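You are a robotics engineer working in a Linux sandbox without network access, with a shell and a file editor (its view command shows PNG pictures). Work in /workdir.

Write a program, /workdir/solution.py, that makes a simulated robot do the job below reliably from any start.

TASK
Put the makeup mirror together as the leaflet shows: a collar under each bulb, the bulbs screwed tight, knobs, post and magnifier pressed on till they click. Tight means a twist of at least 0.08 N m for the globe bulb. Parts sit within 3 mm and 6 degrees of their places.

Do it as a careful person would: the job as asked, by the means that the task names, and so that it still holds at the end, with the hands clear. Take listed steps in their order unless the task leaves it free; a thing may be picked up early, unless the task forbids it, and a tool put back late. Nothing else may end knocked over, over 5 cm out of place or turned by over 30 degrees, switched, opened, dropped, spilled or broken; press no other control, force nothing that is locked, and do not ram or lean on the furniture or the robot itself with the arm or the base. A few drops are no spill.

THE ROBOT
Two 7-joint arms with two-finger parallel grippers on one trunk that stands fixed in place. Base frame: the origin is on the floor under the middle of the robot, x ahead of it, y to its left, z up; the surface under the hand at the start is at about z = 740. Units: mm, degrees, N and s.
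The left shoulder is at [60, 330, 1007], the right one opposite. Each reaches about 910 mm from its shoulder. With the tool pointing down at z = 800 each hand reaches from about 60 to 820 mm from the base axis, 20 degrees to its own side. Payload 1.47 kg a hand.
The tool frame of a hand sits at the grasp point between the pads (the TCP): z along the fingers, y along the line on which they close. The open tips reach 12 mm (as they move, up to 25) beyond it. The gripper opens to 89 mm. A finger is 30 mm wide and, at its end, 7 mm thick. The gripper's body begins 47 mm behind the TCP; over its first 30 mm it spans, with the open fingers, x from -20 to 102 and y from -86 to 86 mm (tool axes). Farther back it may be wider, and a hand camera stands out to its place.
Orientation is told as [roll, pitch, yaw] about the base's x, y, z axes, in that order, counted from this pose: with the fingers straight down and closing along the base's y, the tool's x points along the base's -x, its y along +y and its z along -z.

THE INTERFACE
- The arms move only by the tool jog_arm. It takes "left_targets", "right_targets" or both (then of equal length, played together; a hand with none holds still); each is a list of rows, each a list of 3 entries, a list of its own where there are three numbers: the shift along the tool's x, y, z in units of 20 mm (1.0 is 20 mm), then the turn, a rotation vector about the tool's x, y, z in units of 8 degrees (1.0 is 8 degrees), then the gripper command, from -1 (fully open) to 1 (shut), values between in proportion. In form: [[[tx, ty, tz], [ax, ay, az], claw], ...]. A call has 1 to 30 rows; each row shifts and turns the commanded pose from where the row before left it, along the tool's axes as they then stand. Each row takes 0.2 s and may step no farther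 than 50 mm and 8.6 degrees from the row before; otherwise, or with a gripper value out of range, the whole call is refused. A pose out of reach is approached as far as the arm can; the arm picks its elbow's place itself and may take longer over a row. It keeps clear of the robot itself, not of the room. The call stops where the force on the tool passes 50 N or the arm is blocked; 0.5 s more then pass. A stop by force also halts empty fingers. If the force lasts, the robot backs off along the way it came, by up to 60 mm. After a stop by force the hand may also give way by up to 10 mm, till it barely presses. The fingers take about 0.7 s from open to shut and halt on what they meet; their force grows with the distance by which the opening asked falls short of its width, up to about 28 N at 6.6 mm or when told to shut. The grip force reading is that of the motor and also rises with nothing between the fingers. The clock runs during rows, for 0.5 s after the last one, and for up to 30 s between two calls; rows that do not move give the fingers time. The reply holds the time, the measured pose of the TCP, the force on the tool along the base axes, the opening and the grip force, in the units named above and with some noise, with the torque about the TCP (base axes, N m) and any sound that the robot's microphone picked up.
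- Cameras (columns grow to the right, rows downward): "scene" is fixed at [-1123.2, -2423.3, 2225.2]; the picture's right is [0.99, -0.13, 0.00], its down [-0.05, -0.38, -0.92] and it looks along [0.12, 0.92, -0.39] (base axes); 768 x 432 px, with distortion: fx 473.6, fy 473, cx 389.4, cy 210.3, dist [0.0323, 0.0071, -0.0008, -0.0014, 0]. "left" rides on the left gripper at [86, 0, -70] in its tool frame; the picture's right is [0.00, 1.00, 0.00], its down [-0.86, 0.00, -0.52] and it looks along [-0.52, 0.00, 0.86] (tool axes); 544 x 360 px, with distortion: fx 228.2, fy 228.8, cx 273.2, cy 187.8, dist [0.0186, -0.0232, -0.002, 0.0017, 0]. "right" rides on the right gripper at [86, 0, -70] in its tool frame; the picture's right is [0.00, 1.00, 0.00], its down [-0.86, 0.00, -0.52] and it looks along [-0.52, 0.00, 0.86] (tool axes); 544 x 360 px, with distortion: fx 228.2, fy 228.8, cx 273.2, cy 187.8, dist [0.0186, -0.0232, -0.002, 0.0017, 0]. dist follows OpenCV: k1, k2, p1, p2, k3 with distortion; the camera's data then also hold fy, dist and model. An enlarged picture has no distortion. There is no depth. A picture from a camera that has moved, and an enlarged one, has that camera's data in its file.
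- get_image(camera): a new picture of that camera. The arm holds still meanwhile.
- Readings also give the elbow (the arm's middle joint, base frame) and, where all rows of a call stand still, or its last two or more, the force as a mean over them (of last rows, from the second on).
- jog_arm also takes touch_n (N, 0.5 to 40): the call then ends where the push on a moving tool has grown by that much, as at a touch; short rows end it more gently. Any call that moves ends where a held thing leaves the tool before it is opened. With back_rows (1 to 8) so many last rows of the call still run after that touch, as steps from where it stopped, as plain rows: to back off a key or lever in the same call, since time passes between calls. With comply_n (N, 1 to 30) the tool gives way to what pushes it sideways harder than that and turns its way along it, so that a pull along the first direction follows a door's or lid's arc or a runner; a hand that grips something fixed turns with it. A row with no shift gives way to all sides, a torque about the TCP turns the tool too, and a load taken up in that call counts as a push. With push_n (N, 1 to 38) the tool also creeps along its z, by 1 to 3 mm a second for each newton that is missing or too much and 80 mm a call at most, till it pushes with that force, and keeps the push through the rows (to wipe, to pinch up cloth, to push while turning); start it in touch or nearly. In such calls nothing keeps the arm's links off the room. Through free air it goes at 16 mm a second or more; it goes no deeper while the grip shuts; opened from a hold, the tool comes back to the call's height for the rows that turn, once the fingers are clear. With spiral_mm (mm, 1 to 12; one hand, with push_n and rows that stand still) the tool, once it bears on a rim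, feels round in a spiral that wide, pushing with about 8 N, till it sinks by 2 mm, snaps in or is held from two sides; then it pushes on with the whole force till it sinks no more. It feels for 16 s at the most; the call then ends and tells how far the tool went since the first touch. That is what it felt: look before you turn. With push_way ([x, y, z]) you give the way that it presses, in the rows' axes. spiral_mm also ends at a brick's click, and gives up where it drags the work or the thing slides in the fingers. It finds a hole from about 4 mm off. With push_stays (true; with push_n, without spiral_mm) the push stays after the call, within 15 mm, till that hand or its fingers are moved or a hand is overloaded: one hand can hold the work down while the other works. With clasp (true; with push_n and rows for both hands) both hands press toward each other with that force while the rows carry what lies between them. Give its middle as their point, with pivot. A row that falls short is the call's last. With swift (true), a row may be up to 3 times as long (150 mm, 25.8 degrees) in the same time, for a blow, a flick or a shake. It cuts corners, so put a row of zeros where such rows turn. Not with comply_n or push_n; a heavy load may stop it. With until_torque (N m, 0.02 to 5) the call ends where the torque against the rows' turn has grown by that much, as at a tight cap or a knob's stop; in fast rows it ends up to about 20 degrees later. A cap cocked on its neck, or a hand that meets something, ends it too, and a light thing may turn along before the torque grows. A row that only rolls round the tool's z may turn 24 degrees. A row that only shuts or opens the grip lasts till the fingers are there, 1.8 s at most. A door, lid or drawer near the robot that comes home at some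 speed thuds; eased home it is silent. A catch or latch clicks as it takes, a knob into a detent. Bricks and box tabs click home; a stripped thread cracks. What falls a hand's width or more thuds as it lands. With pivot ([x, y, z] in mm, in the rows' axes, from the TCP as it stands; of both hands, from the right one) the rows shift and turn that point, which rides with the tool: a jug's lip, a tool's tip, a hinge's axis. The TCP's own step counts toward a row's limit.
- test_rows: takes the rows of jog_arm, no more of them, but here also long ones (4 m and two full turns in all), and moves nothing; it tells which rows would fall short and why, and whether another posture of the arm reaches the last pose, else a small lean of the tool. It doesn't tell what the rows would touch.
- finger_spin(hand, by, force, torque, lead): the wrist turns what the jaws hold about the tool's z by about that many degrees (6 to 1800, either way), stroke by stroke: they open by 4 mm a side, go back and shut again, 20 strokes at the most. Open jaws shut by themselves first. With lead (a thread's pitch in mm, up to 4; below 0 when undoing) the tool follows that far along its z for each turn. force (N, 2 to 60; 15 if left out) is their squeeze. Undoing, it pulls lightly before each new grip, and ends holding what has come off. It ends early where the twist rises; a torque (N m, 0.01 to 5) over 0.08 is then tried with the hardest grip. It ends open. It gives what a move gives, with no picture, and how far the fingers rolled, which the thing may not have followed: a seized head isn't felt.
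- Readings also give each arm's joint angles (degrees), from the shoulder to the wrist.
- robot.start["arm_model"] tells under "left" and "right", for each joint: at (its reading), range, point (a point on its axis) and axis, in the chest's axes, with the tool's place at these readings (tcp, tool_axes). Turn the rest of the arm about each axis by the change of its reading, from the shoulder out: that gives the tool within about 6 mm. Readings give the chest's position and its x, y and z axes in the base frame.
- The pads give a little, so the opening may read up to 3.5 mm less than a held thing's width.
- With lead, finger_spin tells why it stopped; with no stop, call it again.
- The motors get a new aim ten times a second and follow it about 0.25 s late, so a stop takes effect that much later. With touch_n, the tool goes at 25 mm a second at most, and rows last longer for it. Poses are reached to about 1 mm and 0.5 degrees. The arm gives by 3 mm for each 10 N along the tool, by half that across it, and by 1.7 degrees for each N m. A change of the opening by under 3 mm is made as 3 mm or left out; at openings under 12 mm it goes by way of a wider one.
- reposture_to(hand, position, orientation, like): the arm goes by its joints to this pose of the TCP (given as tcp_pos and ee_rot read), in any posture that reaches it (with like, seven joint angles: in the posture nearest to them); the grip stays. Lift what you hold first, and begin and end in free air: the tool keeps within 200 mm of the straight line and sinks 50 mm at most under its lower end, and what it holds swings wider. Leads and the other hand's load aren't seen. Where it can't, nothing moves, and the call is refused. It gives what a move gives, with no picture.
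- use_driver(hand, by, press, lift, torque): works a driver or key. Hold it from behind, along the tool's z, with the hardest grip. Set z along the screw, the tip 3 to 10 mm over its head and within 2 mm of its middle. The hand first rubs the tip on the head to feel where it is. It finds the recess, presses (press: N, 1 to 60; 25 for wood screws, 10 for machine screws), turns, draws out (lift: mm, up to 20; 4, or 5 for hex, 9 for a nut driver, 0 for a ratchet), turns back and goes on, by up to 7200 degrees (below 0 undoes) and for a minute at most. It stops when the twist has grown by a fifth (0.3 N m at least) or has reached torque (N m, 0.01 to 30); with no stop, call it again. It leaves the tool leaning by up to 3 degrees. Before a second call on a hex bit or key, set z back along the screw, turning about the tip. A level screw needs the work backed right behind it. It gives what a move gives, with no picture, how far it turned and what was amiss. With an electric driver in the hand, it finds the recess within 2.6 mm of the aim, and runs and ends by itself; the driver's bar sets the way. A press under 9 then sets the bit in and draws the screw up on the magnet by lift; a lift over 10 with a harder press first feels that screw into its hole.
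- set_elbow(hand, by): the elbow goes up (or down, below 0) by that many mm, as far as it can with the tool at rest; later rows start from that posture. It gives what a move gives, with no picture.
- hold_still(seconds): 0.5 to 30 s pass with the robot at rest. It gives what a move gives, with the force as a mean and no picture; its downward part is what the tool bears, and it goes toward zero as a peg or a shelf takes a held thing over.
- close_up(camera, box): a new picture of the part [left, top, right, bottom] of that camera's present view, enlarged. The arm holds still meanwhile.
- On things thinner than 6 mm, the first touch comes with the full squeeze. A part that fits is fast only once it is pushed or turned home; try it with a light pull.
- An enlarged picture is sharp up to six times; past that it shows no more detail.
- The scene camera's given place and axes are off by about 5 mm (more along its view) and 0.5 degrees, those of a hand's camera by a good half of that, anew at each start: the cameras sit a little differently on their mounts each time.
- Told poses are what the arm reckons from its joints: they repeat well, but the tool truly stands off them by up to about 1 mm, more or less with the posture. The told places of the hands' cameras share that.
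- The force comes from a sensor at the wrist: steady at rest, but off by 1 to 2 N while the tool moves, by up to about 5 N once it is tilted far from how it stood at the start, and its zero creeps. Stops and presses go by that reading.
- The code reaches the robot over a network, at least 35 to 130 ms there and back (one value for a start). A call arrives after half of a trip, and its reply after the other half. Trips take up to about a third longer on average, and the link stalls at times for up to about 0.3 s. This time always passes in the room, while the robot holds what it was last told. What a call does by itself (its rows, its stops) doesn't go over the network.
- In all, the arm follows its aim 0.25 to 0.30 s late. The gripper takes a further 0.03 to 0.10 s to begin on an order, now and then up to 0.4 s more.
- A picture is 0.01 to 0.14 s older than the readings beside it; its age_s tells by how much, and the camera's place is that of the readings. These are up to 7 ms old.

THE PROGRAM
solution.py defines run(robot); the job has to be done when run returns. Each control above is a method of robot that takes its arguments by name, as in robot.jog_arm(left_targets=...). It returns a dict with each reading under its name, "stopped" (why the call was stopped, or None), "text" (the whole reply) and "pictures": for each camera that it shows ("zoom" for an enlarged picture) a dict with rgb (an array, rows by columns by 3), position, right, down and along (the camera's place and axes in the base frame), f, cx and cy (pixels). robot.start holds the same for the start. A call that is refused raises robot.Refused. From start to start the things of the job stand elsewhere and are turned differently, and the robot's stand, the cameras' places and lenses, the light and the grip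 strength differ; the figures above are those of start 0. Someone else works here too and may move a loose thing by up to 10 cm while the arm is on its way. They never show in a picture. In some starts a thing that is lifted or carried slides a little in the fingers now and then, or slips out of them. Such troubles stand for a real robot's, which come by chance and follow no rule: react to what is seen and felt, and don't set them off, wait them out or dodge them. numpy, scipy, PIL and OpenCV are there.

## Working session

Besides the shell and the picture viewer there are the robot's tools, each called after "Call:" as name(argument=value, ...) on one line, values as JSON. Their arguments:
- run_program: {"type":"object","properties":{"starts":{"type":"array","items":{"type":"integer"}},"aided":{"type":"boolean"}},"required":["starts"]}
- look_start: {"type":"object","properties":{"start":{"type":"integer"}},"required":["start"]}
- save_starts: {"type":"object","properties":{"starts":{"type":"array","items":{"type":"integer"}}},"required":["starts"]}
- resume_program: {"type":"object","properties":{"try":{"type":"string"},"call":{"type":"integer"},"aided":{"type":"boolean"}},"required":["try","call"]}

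Start 0 reads:
time: 0.0
left_tcp_pos: [439.3, 145.9, 1022.5]
left_ee_rot: [0.0, 0.0, 0.0]
left_contact_force: [0.0, 0.0, 0.0]
left_ft_torque: [0.0, 0.0, 0.0]
left_gripper_width: 88.9
left_gripper_force: 0.0
left_joint angles: [48.0, -11.7, -20.3, 119.4, -4.2, 71.6, -150.5]
left_elbow: [66.2, 350.1, 1304.0]
right_tcp_pos: [415.9, -203.1, 1017.3]
right_ee_rot: [0.0, 0.0, 0.0]
right_contact_force: [0.0, 0.0, 0.0]
right_ft_torque: [0.0, 0.0, 0.0]
right_gripper_width: 88.9
right_gripper_force: 0.1
right_joint angles: [65.5, -25.7, -38.6, 127.5, -16.4, 73.7, -145.6]
right_elbow: [51.8, -425.1, 1289.0]
chest position: [-0.1, 0.0, 1007.1]
chest axes: [[1.0, -0.0003, 0.0], [0.0003, 1.0, 0.0], [0.0, 0.0, 1.0]]
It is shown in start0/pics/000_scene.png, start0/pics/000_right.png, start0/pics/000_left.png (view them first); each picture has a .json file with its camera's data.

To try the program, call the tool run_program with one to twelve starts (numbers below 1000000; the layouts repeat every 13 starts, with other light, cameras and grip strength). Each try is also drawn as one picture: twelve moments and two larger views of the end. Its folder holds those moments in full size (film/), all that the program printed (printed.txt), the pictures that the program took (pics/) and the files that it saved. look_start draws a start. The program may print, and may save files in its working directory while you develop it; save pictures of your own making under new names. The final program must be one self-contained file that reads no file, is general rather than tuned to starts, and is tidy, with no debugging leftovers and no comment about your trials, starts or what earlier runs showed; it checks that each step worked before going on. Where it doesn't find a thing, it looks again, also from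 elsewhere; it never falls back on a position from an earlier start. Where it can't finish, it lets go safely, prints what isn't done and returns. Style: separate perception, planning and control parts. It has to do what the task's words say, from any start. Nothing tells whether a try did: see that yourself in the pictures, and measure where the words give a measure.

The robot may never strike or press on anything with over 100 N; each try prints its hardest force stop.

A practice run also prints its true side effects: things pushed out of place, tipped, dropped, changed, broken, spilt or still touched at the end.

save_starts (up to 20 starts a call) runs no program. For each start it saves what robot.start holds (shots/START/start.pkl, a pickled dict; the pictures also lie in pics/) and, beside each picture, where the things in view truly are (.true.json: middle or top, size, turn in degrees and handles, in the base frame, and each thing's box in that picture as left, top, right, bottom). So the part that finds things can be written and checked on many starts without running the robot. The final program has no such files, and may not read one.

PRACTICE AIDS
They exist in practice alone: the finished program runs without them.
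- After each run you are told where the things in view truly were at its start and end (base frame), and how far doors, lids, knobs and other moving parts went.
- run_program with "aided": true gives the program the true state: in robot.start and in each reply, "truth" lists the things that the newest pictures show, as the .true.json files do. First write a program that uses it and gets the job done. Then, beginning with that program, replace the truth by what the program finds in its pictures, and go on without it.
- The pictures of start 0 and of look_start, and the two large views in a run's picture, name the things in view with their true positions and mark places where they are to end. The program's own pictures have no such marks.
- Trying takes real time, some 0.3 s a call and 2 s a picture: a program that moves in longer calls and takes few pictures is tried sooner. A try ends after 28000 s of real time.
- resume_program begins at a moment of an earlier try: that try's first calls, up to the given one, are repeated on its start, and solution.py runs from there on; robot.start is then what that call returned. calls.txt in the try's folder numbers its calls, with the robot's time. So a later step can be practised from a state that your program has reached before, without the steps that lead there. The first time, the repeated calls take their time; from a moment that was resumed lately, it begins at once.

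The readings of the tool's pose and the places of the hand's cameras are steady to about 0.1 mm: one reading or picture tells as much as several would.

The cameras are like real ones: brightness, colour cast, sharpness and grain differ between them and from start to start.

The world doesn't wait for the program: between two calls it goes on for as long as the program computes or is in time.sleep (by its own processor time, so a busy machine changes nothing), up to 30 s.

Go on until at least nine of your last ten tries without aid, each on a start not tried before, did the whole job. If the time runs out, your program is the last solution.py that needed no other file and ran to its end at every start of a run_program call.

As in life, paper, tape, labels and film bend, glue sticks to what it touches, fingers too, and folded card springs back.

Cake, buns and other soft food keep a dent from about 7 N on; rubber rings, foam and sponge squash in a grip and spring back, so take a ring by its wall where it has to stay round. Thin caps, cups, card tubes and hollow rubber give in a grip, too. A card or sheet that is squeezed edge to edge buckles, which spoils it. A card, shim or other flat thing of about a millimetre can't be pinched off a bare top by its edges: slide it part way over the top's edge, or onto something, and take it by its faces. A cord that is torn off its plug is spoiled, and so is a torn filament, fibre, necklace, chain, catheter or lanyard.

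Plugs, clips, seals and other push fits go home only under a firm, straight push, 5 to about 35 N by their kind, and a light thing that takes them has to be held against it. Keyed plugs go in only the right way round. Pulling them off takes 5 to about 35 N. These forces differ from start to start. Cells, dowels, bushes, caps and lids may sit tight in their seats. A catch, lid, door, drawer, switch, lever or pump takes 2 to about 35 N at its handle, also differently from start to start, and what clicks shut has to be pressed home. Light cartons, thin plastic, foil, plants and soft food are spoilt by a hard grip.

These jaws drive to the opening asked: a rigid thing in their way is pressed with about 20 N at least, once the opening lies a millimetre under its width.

```bash
cd /workdir; ls -laR . | head -50; cat start0/pics/*.json; nproc; python3 -c "import cv2, scipy, numpy; print(cv2.__version__, scipy.__version__, numpy.__version__)"; pip list 2>/dev/null
```

```text
.:
total 16
drwxr-xr-x  4 agent agent 4096 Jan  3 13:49 .
drwxr-xr-x 22 root  root  4096 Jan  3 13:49 ..
drwxr-xr-x  2 agent agent 4096 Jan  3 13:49 pics
drwxr-xr-x  3 agent agent 4096 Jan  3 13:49 start0

./pics:
total 8
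drwxr-xr-x 2 agent agent 4096 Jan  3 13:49 .
drwxr-xr-x 4 agent agent 4096 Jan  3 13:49 ..

./start0:
total 12
drwxr-xr-x 3 agent agent 4096 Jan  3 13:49 .
drwxr-xr-x 4 agent agent 4096 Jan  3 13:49 ..
drwxr-xr-x 2 agent agent 4096 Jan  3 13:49 pics

./start0/pics:
total 1048
drwxr-xr-x 2 agent agent   4096 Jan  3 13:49 .
drwxr-xr-x 3 agent agent   4096 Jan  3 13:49 ..
-rw-r--r-- 1 agent agent    273 Jan  1  1970 000_left.json
-rw-r--r-- 1 agent agent 254250 Jan  1  1970 000_left.png
-rw-r--r-- 1 agent agent    273 Jan  1  1970 000_right.json
-rw-r--r-- 1 agent agent 289214 Jan  1  1970 000_right.png
-rw-r--r-- 1 agent agent    279 Jan  1  1970 000_scene.json
-rw-r--r-- 1 agent agent 502502 Jan  1  1970 000_scene.png
{"position": [352.4, 146.5, 1093.3], "right": [0.0006, 1.0, -0.0005], "down": [0.8557, -0.0003, 0.5174], "along": [0.5174, -0.0006, -0.8557], "f": 228.2, "cx": 273.2, "cy": 187.8, "fy": 228.8, "dist": [0.0186, -0.0232, -0.002, 0.0017, 0], "model": "radial", "age_s": 0.027}{"position": [329.5, -203.2, 1086.3], "right": [0.0009, 1.0, 0.0002], "down": [0.8555, -0.0009, 0.5178], "along": [0.5178, -0.0003, -0.8555], "f": 228.2, "cx": 273.2, "cy": 187.8, "fy": 228.8, "dist": [0.0186, -0.0232, -0.002, 0.0017, 0], "model": "radial", "age_s": 0.028}{"position": [-1123.2, -2423.3, 2225.2], "right": [0.9921, -0.1251, 0.0], "down": [-0.0483, -0.3833, -0.9224], "along": [0.1153, 0.9151, -0.3863], "f": 473.6, "cx": 389.4, "cy": 210.3, "fy": 473.0, "dist": [0.0323, 0.0071, -0.0008, -0.0014, 0], "model": "radial", "age_s": 0.056}2
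4.12.0 1.16.1 2.3.5
```

View /workdir/start0/pics/000_scene.png

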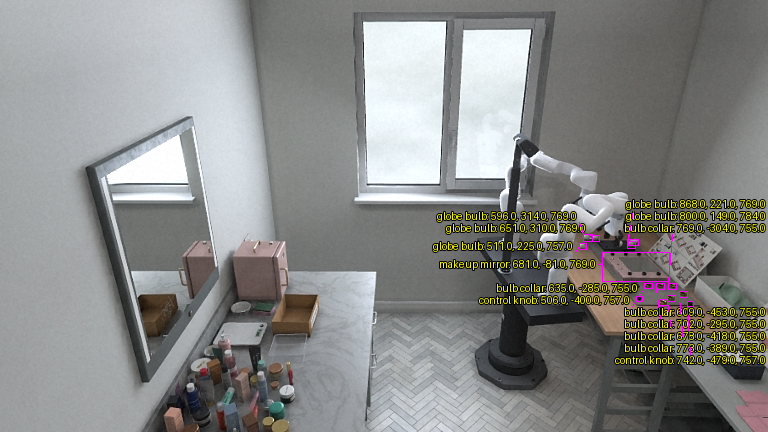

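View /workdir/start0/pics/000_right.png

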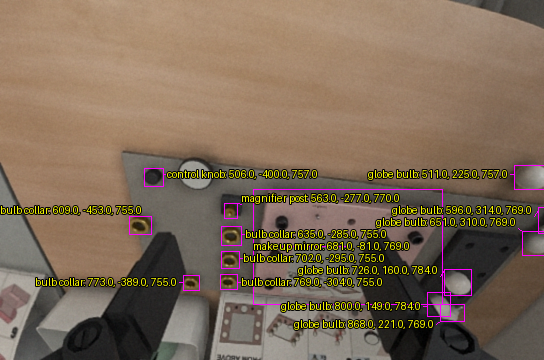

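View /workdir/start0/pics/000_left.png

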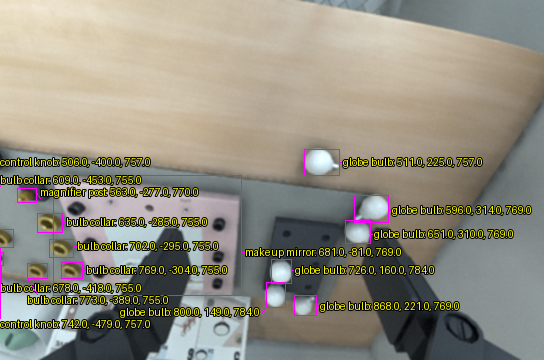

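Call:
save_starts(starts=[0,1,2,3,4,5,6,7,8,9,10,11,12])

```text
shots/0: start.pkl, pics/000_scene.true.json, pics/000_right.true.json, pics/000_left.true.json
shots/1: start.pkl, pics/000_scene.true.json, pics/000_right.true.json, pics/000_left.true.json
shots/2: start.pkl, pics/000_scene.true.json, pics/000_right.true.json, pics/000_left.true.json
shots/3: start.pkl, pics/000_scene.true.json, pics/000_right.true.json, pics/000_left.true.json
shots/4: start.pkl, pics/000_scene.true.json, pics/000_right.true.json, pics/000_left.true.json
shots/5: start.pkl, pics/000_scene.true.json, pics/000_right.true.json, pics/000_left.true.json
shots/6: start.pkl, pics/000_scene.true.json, pics/000_right.true.json, pics/000_left.true.json
shots/7: start.pkl, pics/000_scene.true.json, pics/000_right.true.json, pics/000_left.true.json
shots/8: start.pkl, pics/000_scene.true.json, pics/000_right.true.json, pics/000_left.true.json
shots/9: start.pkl, pics/000_scene.true.json, pics/000_right.true.json, pics/000_left.true.json
shots/10: start.pkl, pics/000_scene.true.json, pics/000_right.true.json, pics/000_left.true.json
shots/11: start.pkl, pics/000_scene.true.json, pics/000_right.true.json, pics/000_left.true.json
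shots/12: start.pkl, pics/000_scene.true.json, pics/000_right.true.json, pics/000_left.true.json
```

Call:
look_start(start=1)

```text
time: 0.0
left_tcp_pos: [434.0, 162.6, 1040.5]
left_ee_rot: [0.0, 0.0, 0.0]
left_contact_force: [0.0, 0.0, 0.0]
left_ft_torque: [0.0, 0.0, 0.0]
left_gripper_width: 88.9
left_gripper_force: 0.1
left_joint angles: [50.9, -14.8, -23.7, 118.9, -6.2, 74.8, -150.5]
left_elbow: [59.0, 366.0, 1303.0]
right_tcp_pos: [423.2, -187.1, 1040.3]
right_ee_rot: [0.0, 0.0, -0.1]
right_contact_force: [0.0, 0.0, 0.0]
right_ft_torque: [0.0, 0.0, 0.0]
right_gripper_width: 88.9
right_gripper_force: 0.1
right_joint angles: [65.8, -22.4, -37.3, 122.1, -13.8, 76.5, -146.1]
right_elbow: [58.8, -410.0, 1293.9]
chest position: [0.0, -0.0, 1007.1]
chest axes: [[1.0, -0.0004, 0.0], [0.0004, 1.0, 0.0], [0.0, 0.0, 1.0]]
pictures: runs/002_start1/pics/000_scene.png, runs/002_start1/pics/000_right.png, runs/002_start1/pics/000_left.png
```

```bash
cd /workdir; ls -R shots/0; cat shots/0/pics/000_scene.true.json; echo; cat shots/0/pics/000_left.true.json; python3 -c "
import pickle
d=pickle.load(open('shots/0/start.pkl','rb'))
for k,v in d.items():
    if k!='pictures': print(k, ':', v)
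for k,v in d['pictures'].items(): print(k, {a:(b if a!='rgb' else b.shape) for a,b in v.items()})
"
```

```text
shots/0:
pics
start.pkl

shots/0/pics:
000_left.json
000_left.png
000_left.true.json
000_right.json
000_right.png
000_right.true.json
000_scene.json
000_scene.png
000_scene.true.json
{"time_s": 0.0, "things": [{"name": "makeup mirror", "centre": [681.0, -81.0, 769.0], "size": [304.0, 260.0, 40.0], "yaw": -98.0, "tilt": 0, "foot_top_z": [749.0, 789.0], "box": [602, 252, 669, 281]}, {"name": "bulb collar", "centre": [635.0, -285.0, 755.0], "size": [36.0, 36.0, 13.0], "yaw": -98.0, "tilt": 0, "foot_top_z": [749.0, 762.0], "box": [644, 283, 652, 288]}, {"name": "bulb collar", "centre": [609.0, -453.0, 755.0], "size": [36.0, 36.0, 13.0], "yaw": 5.0, "tilt": 0, "foot_top_z": [749.0, 762.0], "box": [659, 299, 667, 305]}, {"name": "bulb collar", "centre": [702.0, -295.0, 755.0], "size": [36.0, 36.0, 13.0], "yaw": -98.0, "tilt": 0, "foot_top_z": [749.0, 762.0], "box": [656, 283, 664, 289]}, {"name": "bulb collar", "centre": [678.0, -418.0, 755.0], "size": [36.0, 36.0, 13.0], "yaw": -138.0, "tilt": 0, "foot_top_z": [749.0, 762.0], "box": [667, 295, 675, 301]}, {"name": "bulb collar", "centre": [769.0, -304.0, 755.0], "size": [36.0, 36.0, 13.0], "yaw": -98.0, "tilt": 0, "foot_top_z": [749.0, 762.0], "box": [668, 283, 676, 289]}, {"name": "bulb collar", "centre": [773.0, -389.0, 755.0], "size": [36.0, 36.0, 13.0], "yaw": 114.0, "tilt": 0, "foot_top_z": [749.0, 762.0], "box": [679, 291, 687, 297]}, {"name": "globe bulb", "centre": [651.0, 310.0, 769.0], "size": [40.0, 40.0, 61.0], "yaw": 122.0, "tilt": 90, "foot_top_z": [749.0, 789.0], "box": [592, 235, 599, 241]}, {"name": "globe bulb", "centre": [726.0, 160.0, 784.0], "size": [40.0, 40.0, 61.0], "yaw": -98.0, "tilt": 0,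 "foot_top_z": [753.0, 814.0]}, {"name": "globe bulb", "centre": [800.0, 149.0, 784.0], "size": [40.0, 40.0, 61.0], "yaw": -98.0, "tilt": 0, "foot_top_z": [753.0, 814.0], "box": [627, 241, 635, 248]}, {"name": "globe bulb", "centre": [511.0, 225.0, 757.0], "size": [40.0, 40.0, 61.0], "yaw": 180.0, "tilt": 70, "foot_top_z": [720.0, 794.0], "box": [579, 243, 586, 249]}, {"name": "globe bulb", "centre": [596.0, 314.0, 769.0], "size": [40.0, 40.0, 61.0], "yaw": -47.0, "tilt": 90, "foot_top_z": [749.0, 789.0], "box": [583, 234, 592, 241]}, {"name": "globe bulb", "centre": [868.0, 221.0, 769.0], "size": [40.0, 40.0, 61.0], "yaw": 144.0, "tilt": 90, "foot_top_z": [749.0, 789.0], "box": [628, 239, 638, 245]}, {"name": "control knob", "centre": [506.0, -400.0, 757.0], "size": [24.0, 24.0, 16.0], "yaw": -89.0, "tilt": 0, "foot_top_z": [749.0, 765.0], "box": [636, 296, 642, 301]}, {"name": "control knob", "centre": [742.0, -479.0, 757.0], "size": [24.0, 24.0, 16.0], "yaw": -31.0, "tilt": 0, "foot_top_z": [749.0, 765.0], "box": [687, 301, 693, 306]}, {"name": "magnifier post", "centre": [563.0, -277.0, 770.0], "size": [18.0, 18.0, 34.0], "yaw": -98.0, "tilt": 0, "foot_top_z": [753.0, 787.0]}]}
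{"time_s": 0.0, "things": [{"name": "makeup mirror", "centre": [681.0, -81.0, 769.0], "size": [304.0, 260.0, 40.0], "yaw": -98.0, "tilt": 0, "foot_top_z": [749.0, 789.0], "box": [53, 175, 241, 295]}, {"name": "bulb collar", "centre": [635.0, -285.0, 755.0], "size": [36.0, 36.0, 13.0], "yaw": -98.0, "tilt": 0, "foot_top_z": [749.0, 762.0], "box": [37, 213, 62, 232]}, {"name": "bulb collar", "centre": [609.0, -453.0, 755.0], "size": [36.0, 36.0, 13.0], "yaw": 5.0, "tilt": 0, "foot_top_z": [749.0, 762.0], "box": [-40, 201, -19, 220]}, {"name": "bulb collar", "centre": [702.0, -295.0, 755.0], "size": [36.0, 36.0, 13.0], "yaw": -98.0, "tilt": 0, "foot_top_z": [749.0, 762.0], "box": [49, 239, 73, 257]}, {"name": "bulb collar", "centre": [678.0, -418.0, 755.0], "size": [36.0, 36.0, 13.0], "yaw": -138.0, "tilt": 0, "foot_top_z": [749.0, 762.0], "box": [-10, 229, 13, 247]}, {"name": "bulb collar", "centre": [769.0, -304.0, 755.0], "size": [36.0, 36.0, 13.0], "yaw": -98.0, "tilt": 0, "foot_top_z": [749.0, 762.0], "box": [61, 262, 82, 278]}, {"name": "bulb collar", "centre": [773.0, -389.0, 755.0], "size": [36.0, 36.0, 13.0], "yaw": 114.0, "tilt": 0, "foot_top_z": [749.0, 762.0], "box": [27, 263, 47, 278]}, {"name": "globe bulb", "centre": [651.0, 310.0, 769.0], "size": [40.0, 40.0, 61.0], "yaw": 122.0, "tilt": 90, "foot_top_z": [749.0, 789.0], "box": [345, 220, 370, 243]}, {"name": "globe bulb", "centre": [726.0, 160.0, 784.0], "size": [40.0, 40.0, 61.0], "yaw": -98.0, "tilt": 0, "foot_top_z": [753.0, 814.0], "box": [271, 259, 291, 283]}, {"name": "globe bulb", "centre": [800.0, 149.0, 784.0], "size": [40.0, 40.0, 61.0], "yaw": -98.0, "tilt": 0, "foot_top_z": [753.0, 814.0], "box": [266, 282, 285, 307]}, {"name": "globe bulb", "centre": [511.0, 225.0, 757.0], "size": [40.0, 40.0,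 61.0], "yaw": 180.0, "tilt": 70, "foot_top_z": [720.0, 794.0], "box": [304, 149, 339, 175]}, {"name": "globe bulb", "centre": [596.0, 314.0, 769.0], "size": [40.0, 40.0, 61.0], "yaw": -47.0, "tilt": 90, "foot_top_z": [749.0, 789.0], "box": [354, 195, 388, 222]}, {"name": "globe bulb", "centre": [868.0, 221.0, 769.0], "size": [40.0, 40.0, 61.0], "yaw": 144.0, "tilt": 90, "foot_top_z": [749.0, 789.0], "box": [294, 295, 316, 315]}, {"name": "control knob", "centre": [506.0, -400.0, 757.0], "size": [24.0, 24.0, 16.0], "yaw": -89.0, "tilt": 0, "foot_top_z": [749.0, 765.0], "box": [-47, 154, -30, 171]}, {"name": "control knob", "centre": [742.0, -479.0, 757.0], "size": [24.0, 24.0, 16.0], "yaw": -31.0, "tilt": 0, "foot_top_z": [749.0, 765.0], "box": [-13, 252, 3, 265]}, {"name": "magnifier post", "centre": [563.0, -277.0, 770.0], "size": [18.0, 18.0, 34.0], "yaw": -98.0, "tilt": 0, "foot_top_z": [753.0, 787.0], "box": [17, 188, 36, 202]}]}stopped : None
text : time: 0.0
left_tcp_pos: [439.3, 145.9, 1022.5]
left_ee_rot: [0.0, 0.0, 0.0]
left_contact_force: [0.0, 0.0, 0.0]
left_ft_torque: [0.0, 0.0, 0.0]
left_gripper_width: 88.9
left_gripper_force: 0.0
left_joint angles: [48.0, -11.7, -20.3, 119.4, -4.2, 71.6, -150.5]
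left_elbow: [66.2, 350.1, 1304.0]
right_tcp_pos: [415.9, -203.1, 1017.3]
right_ee_rot: [0.0, 0.0, 0.0]
right_contact_force: [0.0, 0.0, 0.0]
right_ft_torque: [0.0, 0.0, 0.0]
right_gripper_width: 88.9
right_gripper_force: 0.1
right_joint angles: [65.5, -25.7, -38.6, 127.5, -16.4, 73.7, -145.6]
right_elbow: [51.8, -425.1, 1289.0]
chest position: [-0.1, 0.0, 1007.1]
chest axes: [[1.0, -0.0003, 0.0], [0.0003, 1.0, 0.0], [0.0, 0.0, 1.0]]
time : 0.0
left_tcp_pos : [439.3, 145.9, 1022.5]
left_ee_rot : [0.0, 0.0, 0.0]
left_contact_force : [0.0, 0.0, 0.0]
left_ft_torque : [0.0, 0.0, 0.0]
left_gripper_width : 88.9
left_gripper_force : 0.0
left_joint angles : [48.0, -11.7, -20.3, 119.4, -4.2, 71.6, -150.5]
left_elbow : [66.2, 350.1, 1304.0]
right_tcp_pos : [415.9, -203.1, 1017.3]
right_ee_rot : [0.0, 0.0, 0.0]
right_contact_force : [0.0, 0.0, 0.0]
right_ft_torque : [0.0, 0.0, 0.0]
right_gripper_width : 88.9
right_gripper_force : 0.1
right_joint angles : [65.5, -25.7, -38.6, 127.5, -16.4, 73.7, -145.6]
right_elbow : [51.8, -425.1, 1289.0]
chest position : [-0.1, 0.0, 1007.1]
chest axes : [[1.0, -0.0003, 0.0], [0.0003, 1.0, 0.0], [0.0, 0.0, 1.0]]
arm_model : {'left': {'at': [48.05, -11.69, -20.28, 119.41, -4.23, 71.63, -150.52], 'range': [[-175.0, 175.0], [-116.0, 118.0], [-175.0, 175.0], [-3.0, 181.0], [-175.0, 175.0], [-95.0, 178.0], [-175.0, 175.0]], 'point': [[60.0, 330.0, 0.0], [60.0, 330.0, 0.0], [20.3, 374.2, 286.9], [66.1, 350.5, 296.9], [373.0, 183.5, 262.3], [373.0, 183.5, 262.3], [439.1, 146.0, 165.2]], 'axis': [[0.0, 0.0, -1.0], [0.7437, 0.6685, 0.0], [0.1355, -0.1507, -0.9792], [0.4706, 0.8795, -0.0703], [-0.826, 0.4672, 0.3153], [0.4922, 0.8705, -0.0002], [0.0003, 0.0001, 1.0]], 'slides': [False, False, False, False, False, False, False], 'tcp': [439.1, 146.0, 15.4], 'tool_axes':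 [[-1.0, 0.0002, 0.0003], [0.0002, 1.0, -0.0001], [-0.0003, -0.0001, -1.0]]}, 'right': {'at': [65.46, -25.67, -38.64, 127.55, -16.36, 73.66, -145.57], 'range': [[-175.0, 175.0], [-116.0, 118.0], [-175.0, 175.0], [-3.0, 181.0], [-175.0, 175.0], [-95.0, 178.0], [-175.0, 175.0]], 'point': [[60.0, -330.0, 0.0], [60.0, -330.0, 0.0], [7.3, -445.5, 264.1], [52.4, -425.5, 281.8], [353.2, -246.0, 257.0], [353.2, -246.0, 257.0], [416.0, -203.0, 160.0]], 'axis': [[0.0, 0.0, 1.0], [-0.9096, 0.4154, 0.0], [-0.18, -0.3941, 0.9013], [-0.4768, 0.8364, 0.2705], [0.7918, 0.5422, -0.281], [-0.565, 0.8251, 0.0002], [0.0002, 0.0004, -1.0]], 'slides': [False, False, False, False, False, False, False], 'tcp': [416.0, -202.9, 10.2], 'tool_axes': [[-1.0, 0.0005, -0.0002], [0.0005, 1.0, 0.0004], [0.0002, 0.0004, -1.0]]}}
scene {'position': array([-1123.2, -2423.3,  2225.2]), 'right': array([ 0.9921, -0.1251,  0.    ]), 'down': array([-0.0483, -0.3833, -0.9224]), 'along': array([ 0.1153,  0.9151, -0.3863]), 'f': 473.6, 'cx': 389.4, 'cy': 210.3, 'fy': 473.0, 'dist': array([ 0.0323,  0.0071, -0.0008, -0.0014,  0.    ]), 'model': 'radial', 'age_s': 0.056, 'rgb': (432, 768, 3)}
right {'position': array([ 329.5, -203.2, 1086.3]), 'right': array([9.e-04, 1.e+00, 2.e-04]), 'down': array([ 0.8555, -0.0009,  0.5178]), 'along': array([ 5.178e-01, -3.000e-04, -8.555e-01]), 'f': 228.2, 'cx': 273.2, 'cy': 187.8, 'fy': 228.8, 'dist': array([ 0.0186, -0.0232, -0.002 ,  0.0017,  0.    ]), 'model': 'radial', 'age_s': 0.028, 'rgb': (360, 544, 3)}
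left {'position': array([ 352.4,  146.5, 1093.3]), 'right': array([ 6.e-04,  1.e+00, -5.e-04]), 'down': array([ 8.557e-01, -3.000e-04,  5.174e-01]), 'along': array([ 5.174e-01, -6.000e-04, -8.557e-01]), 'f': 228.2, 'cx': 273.2, 'cy': 187.8, 'fy': 228.8, 'dist': array([ 0.0186, -0.0232, -0.002 ,  0.0017,  0.    ]), 'model': 'radial', 'age_s': 0.027, 'rgb': (360, 544, 3)}
```

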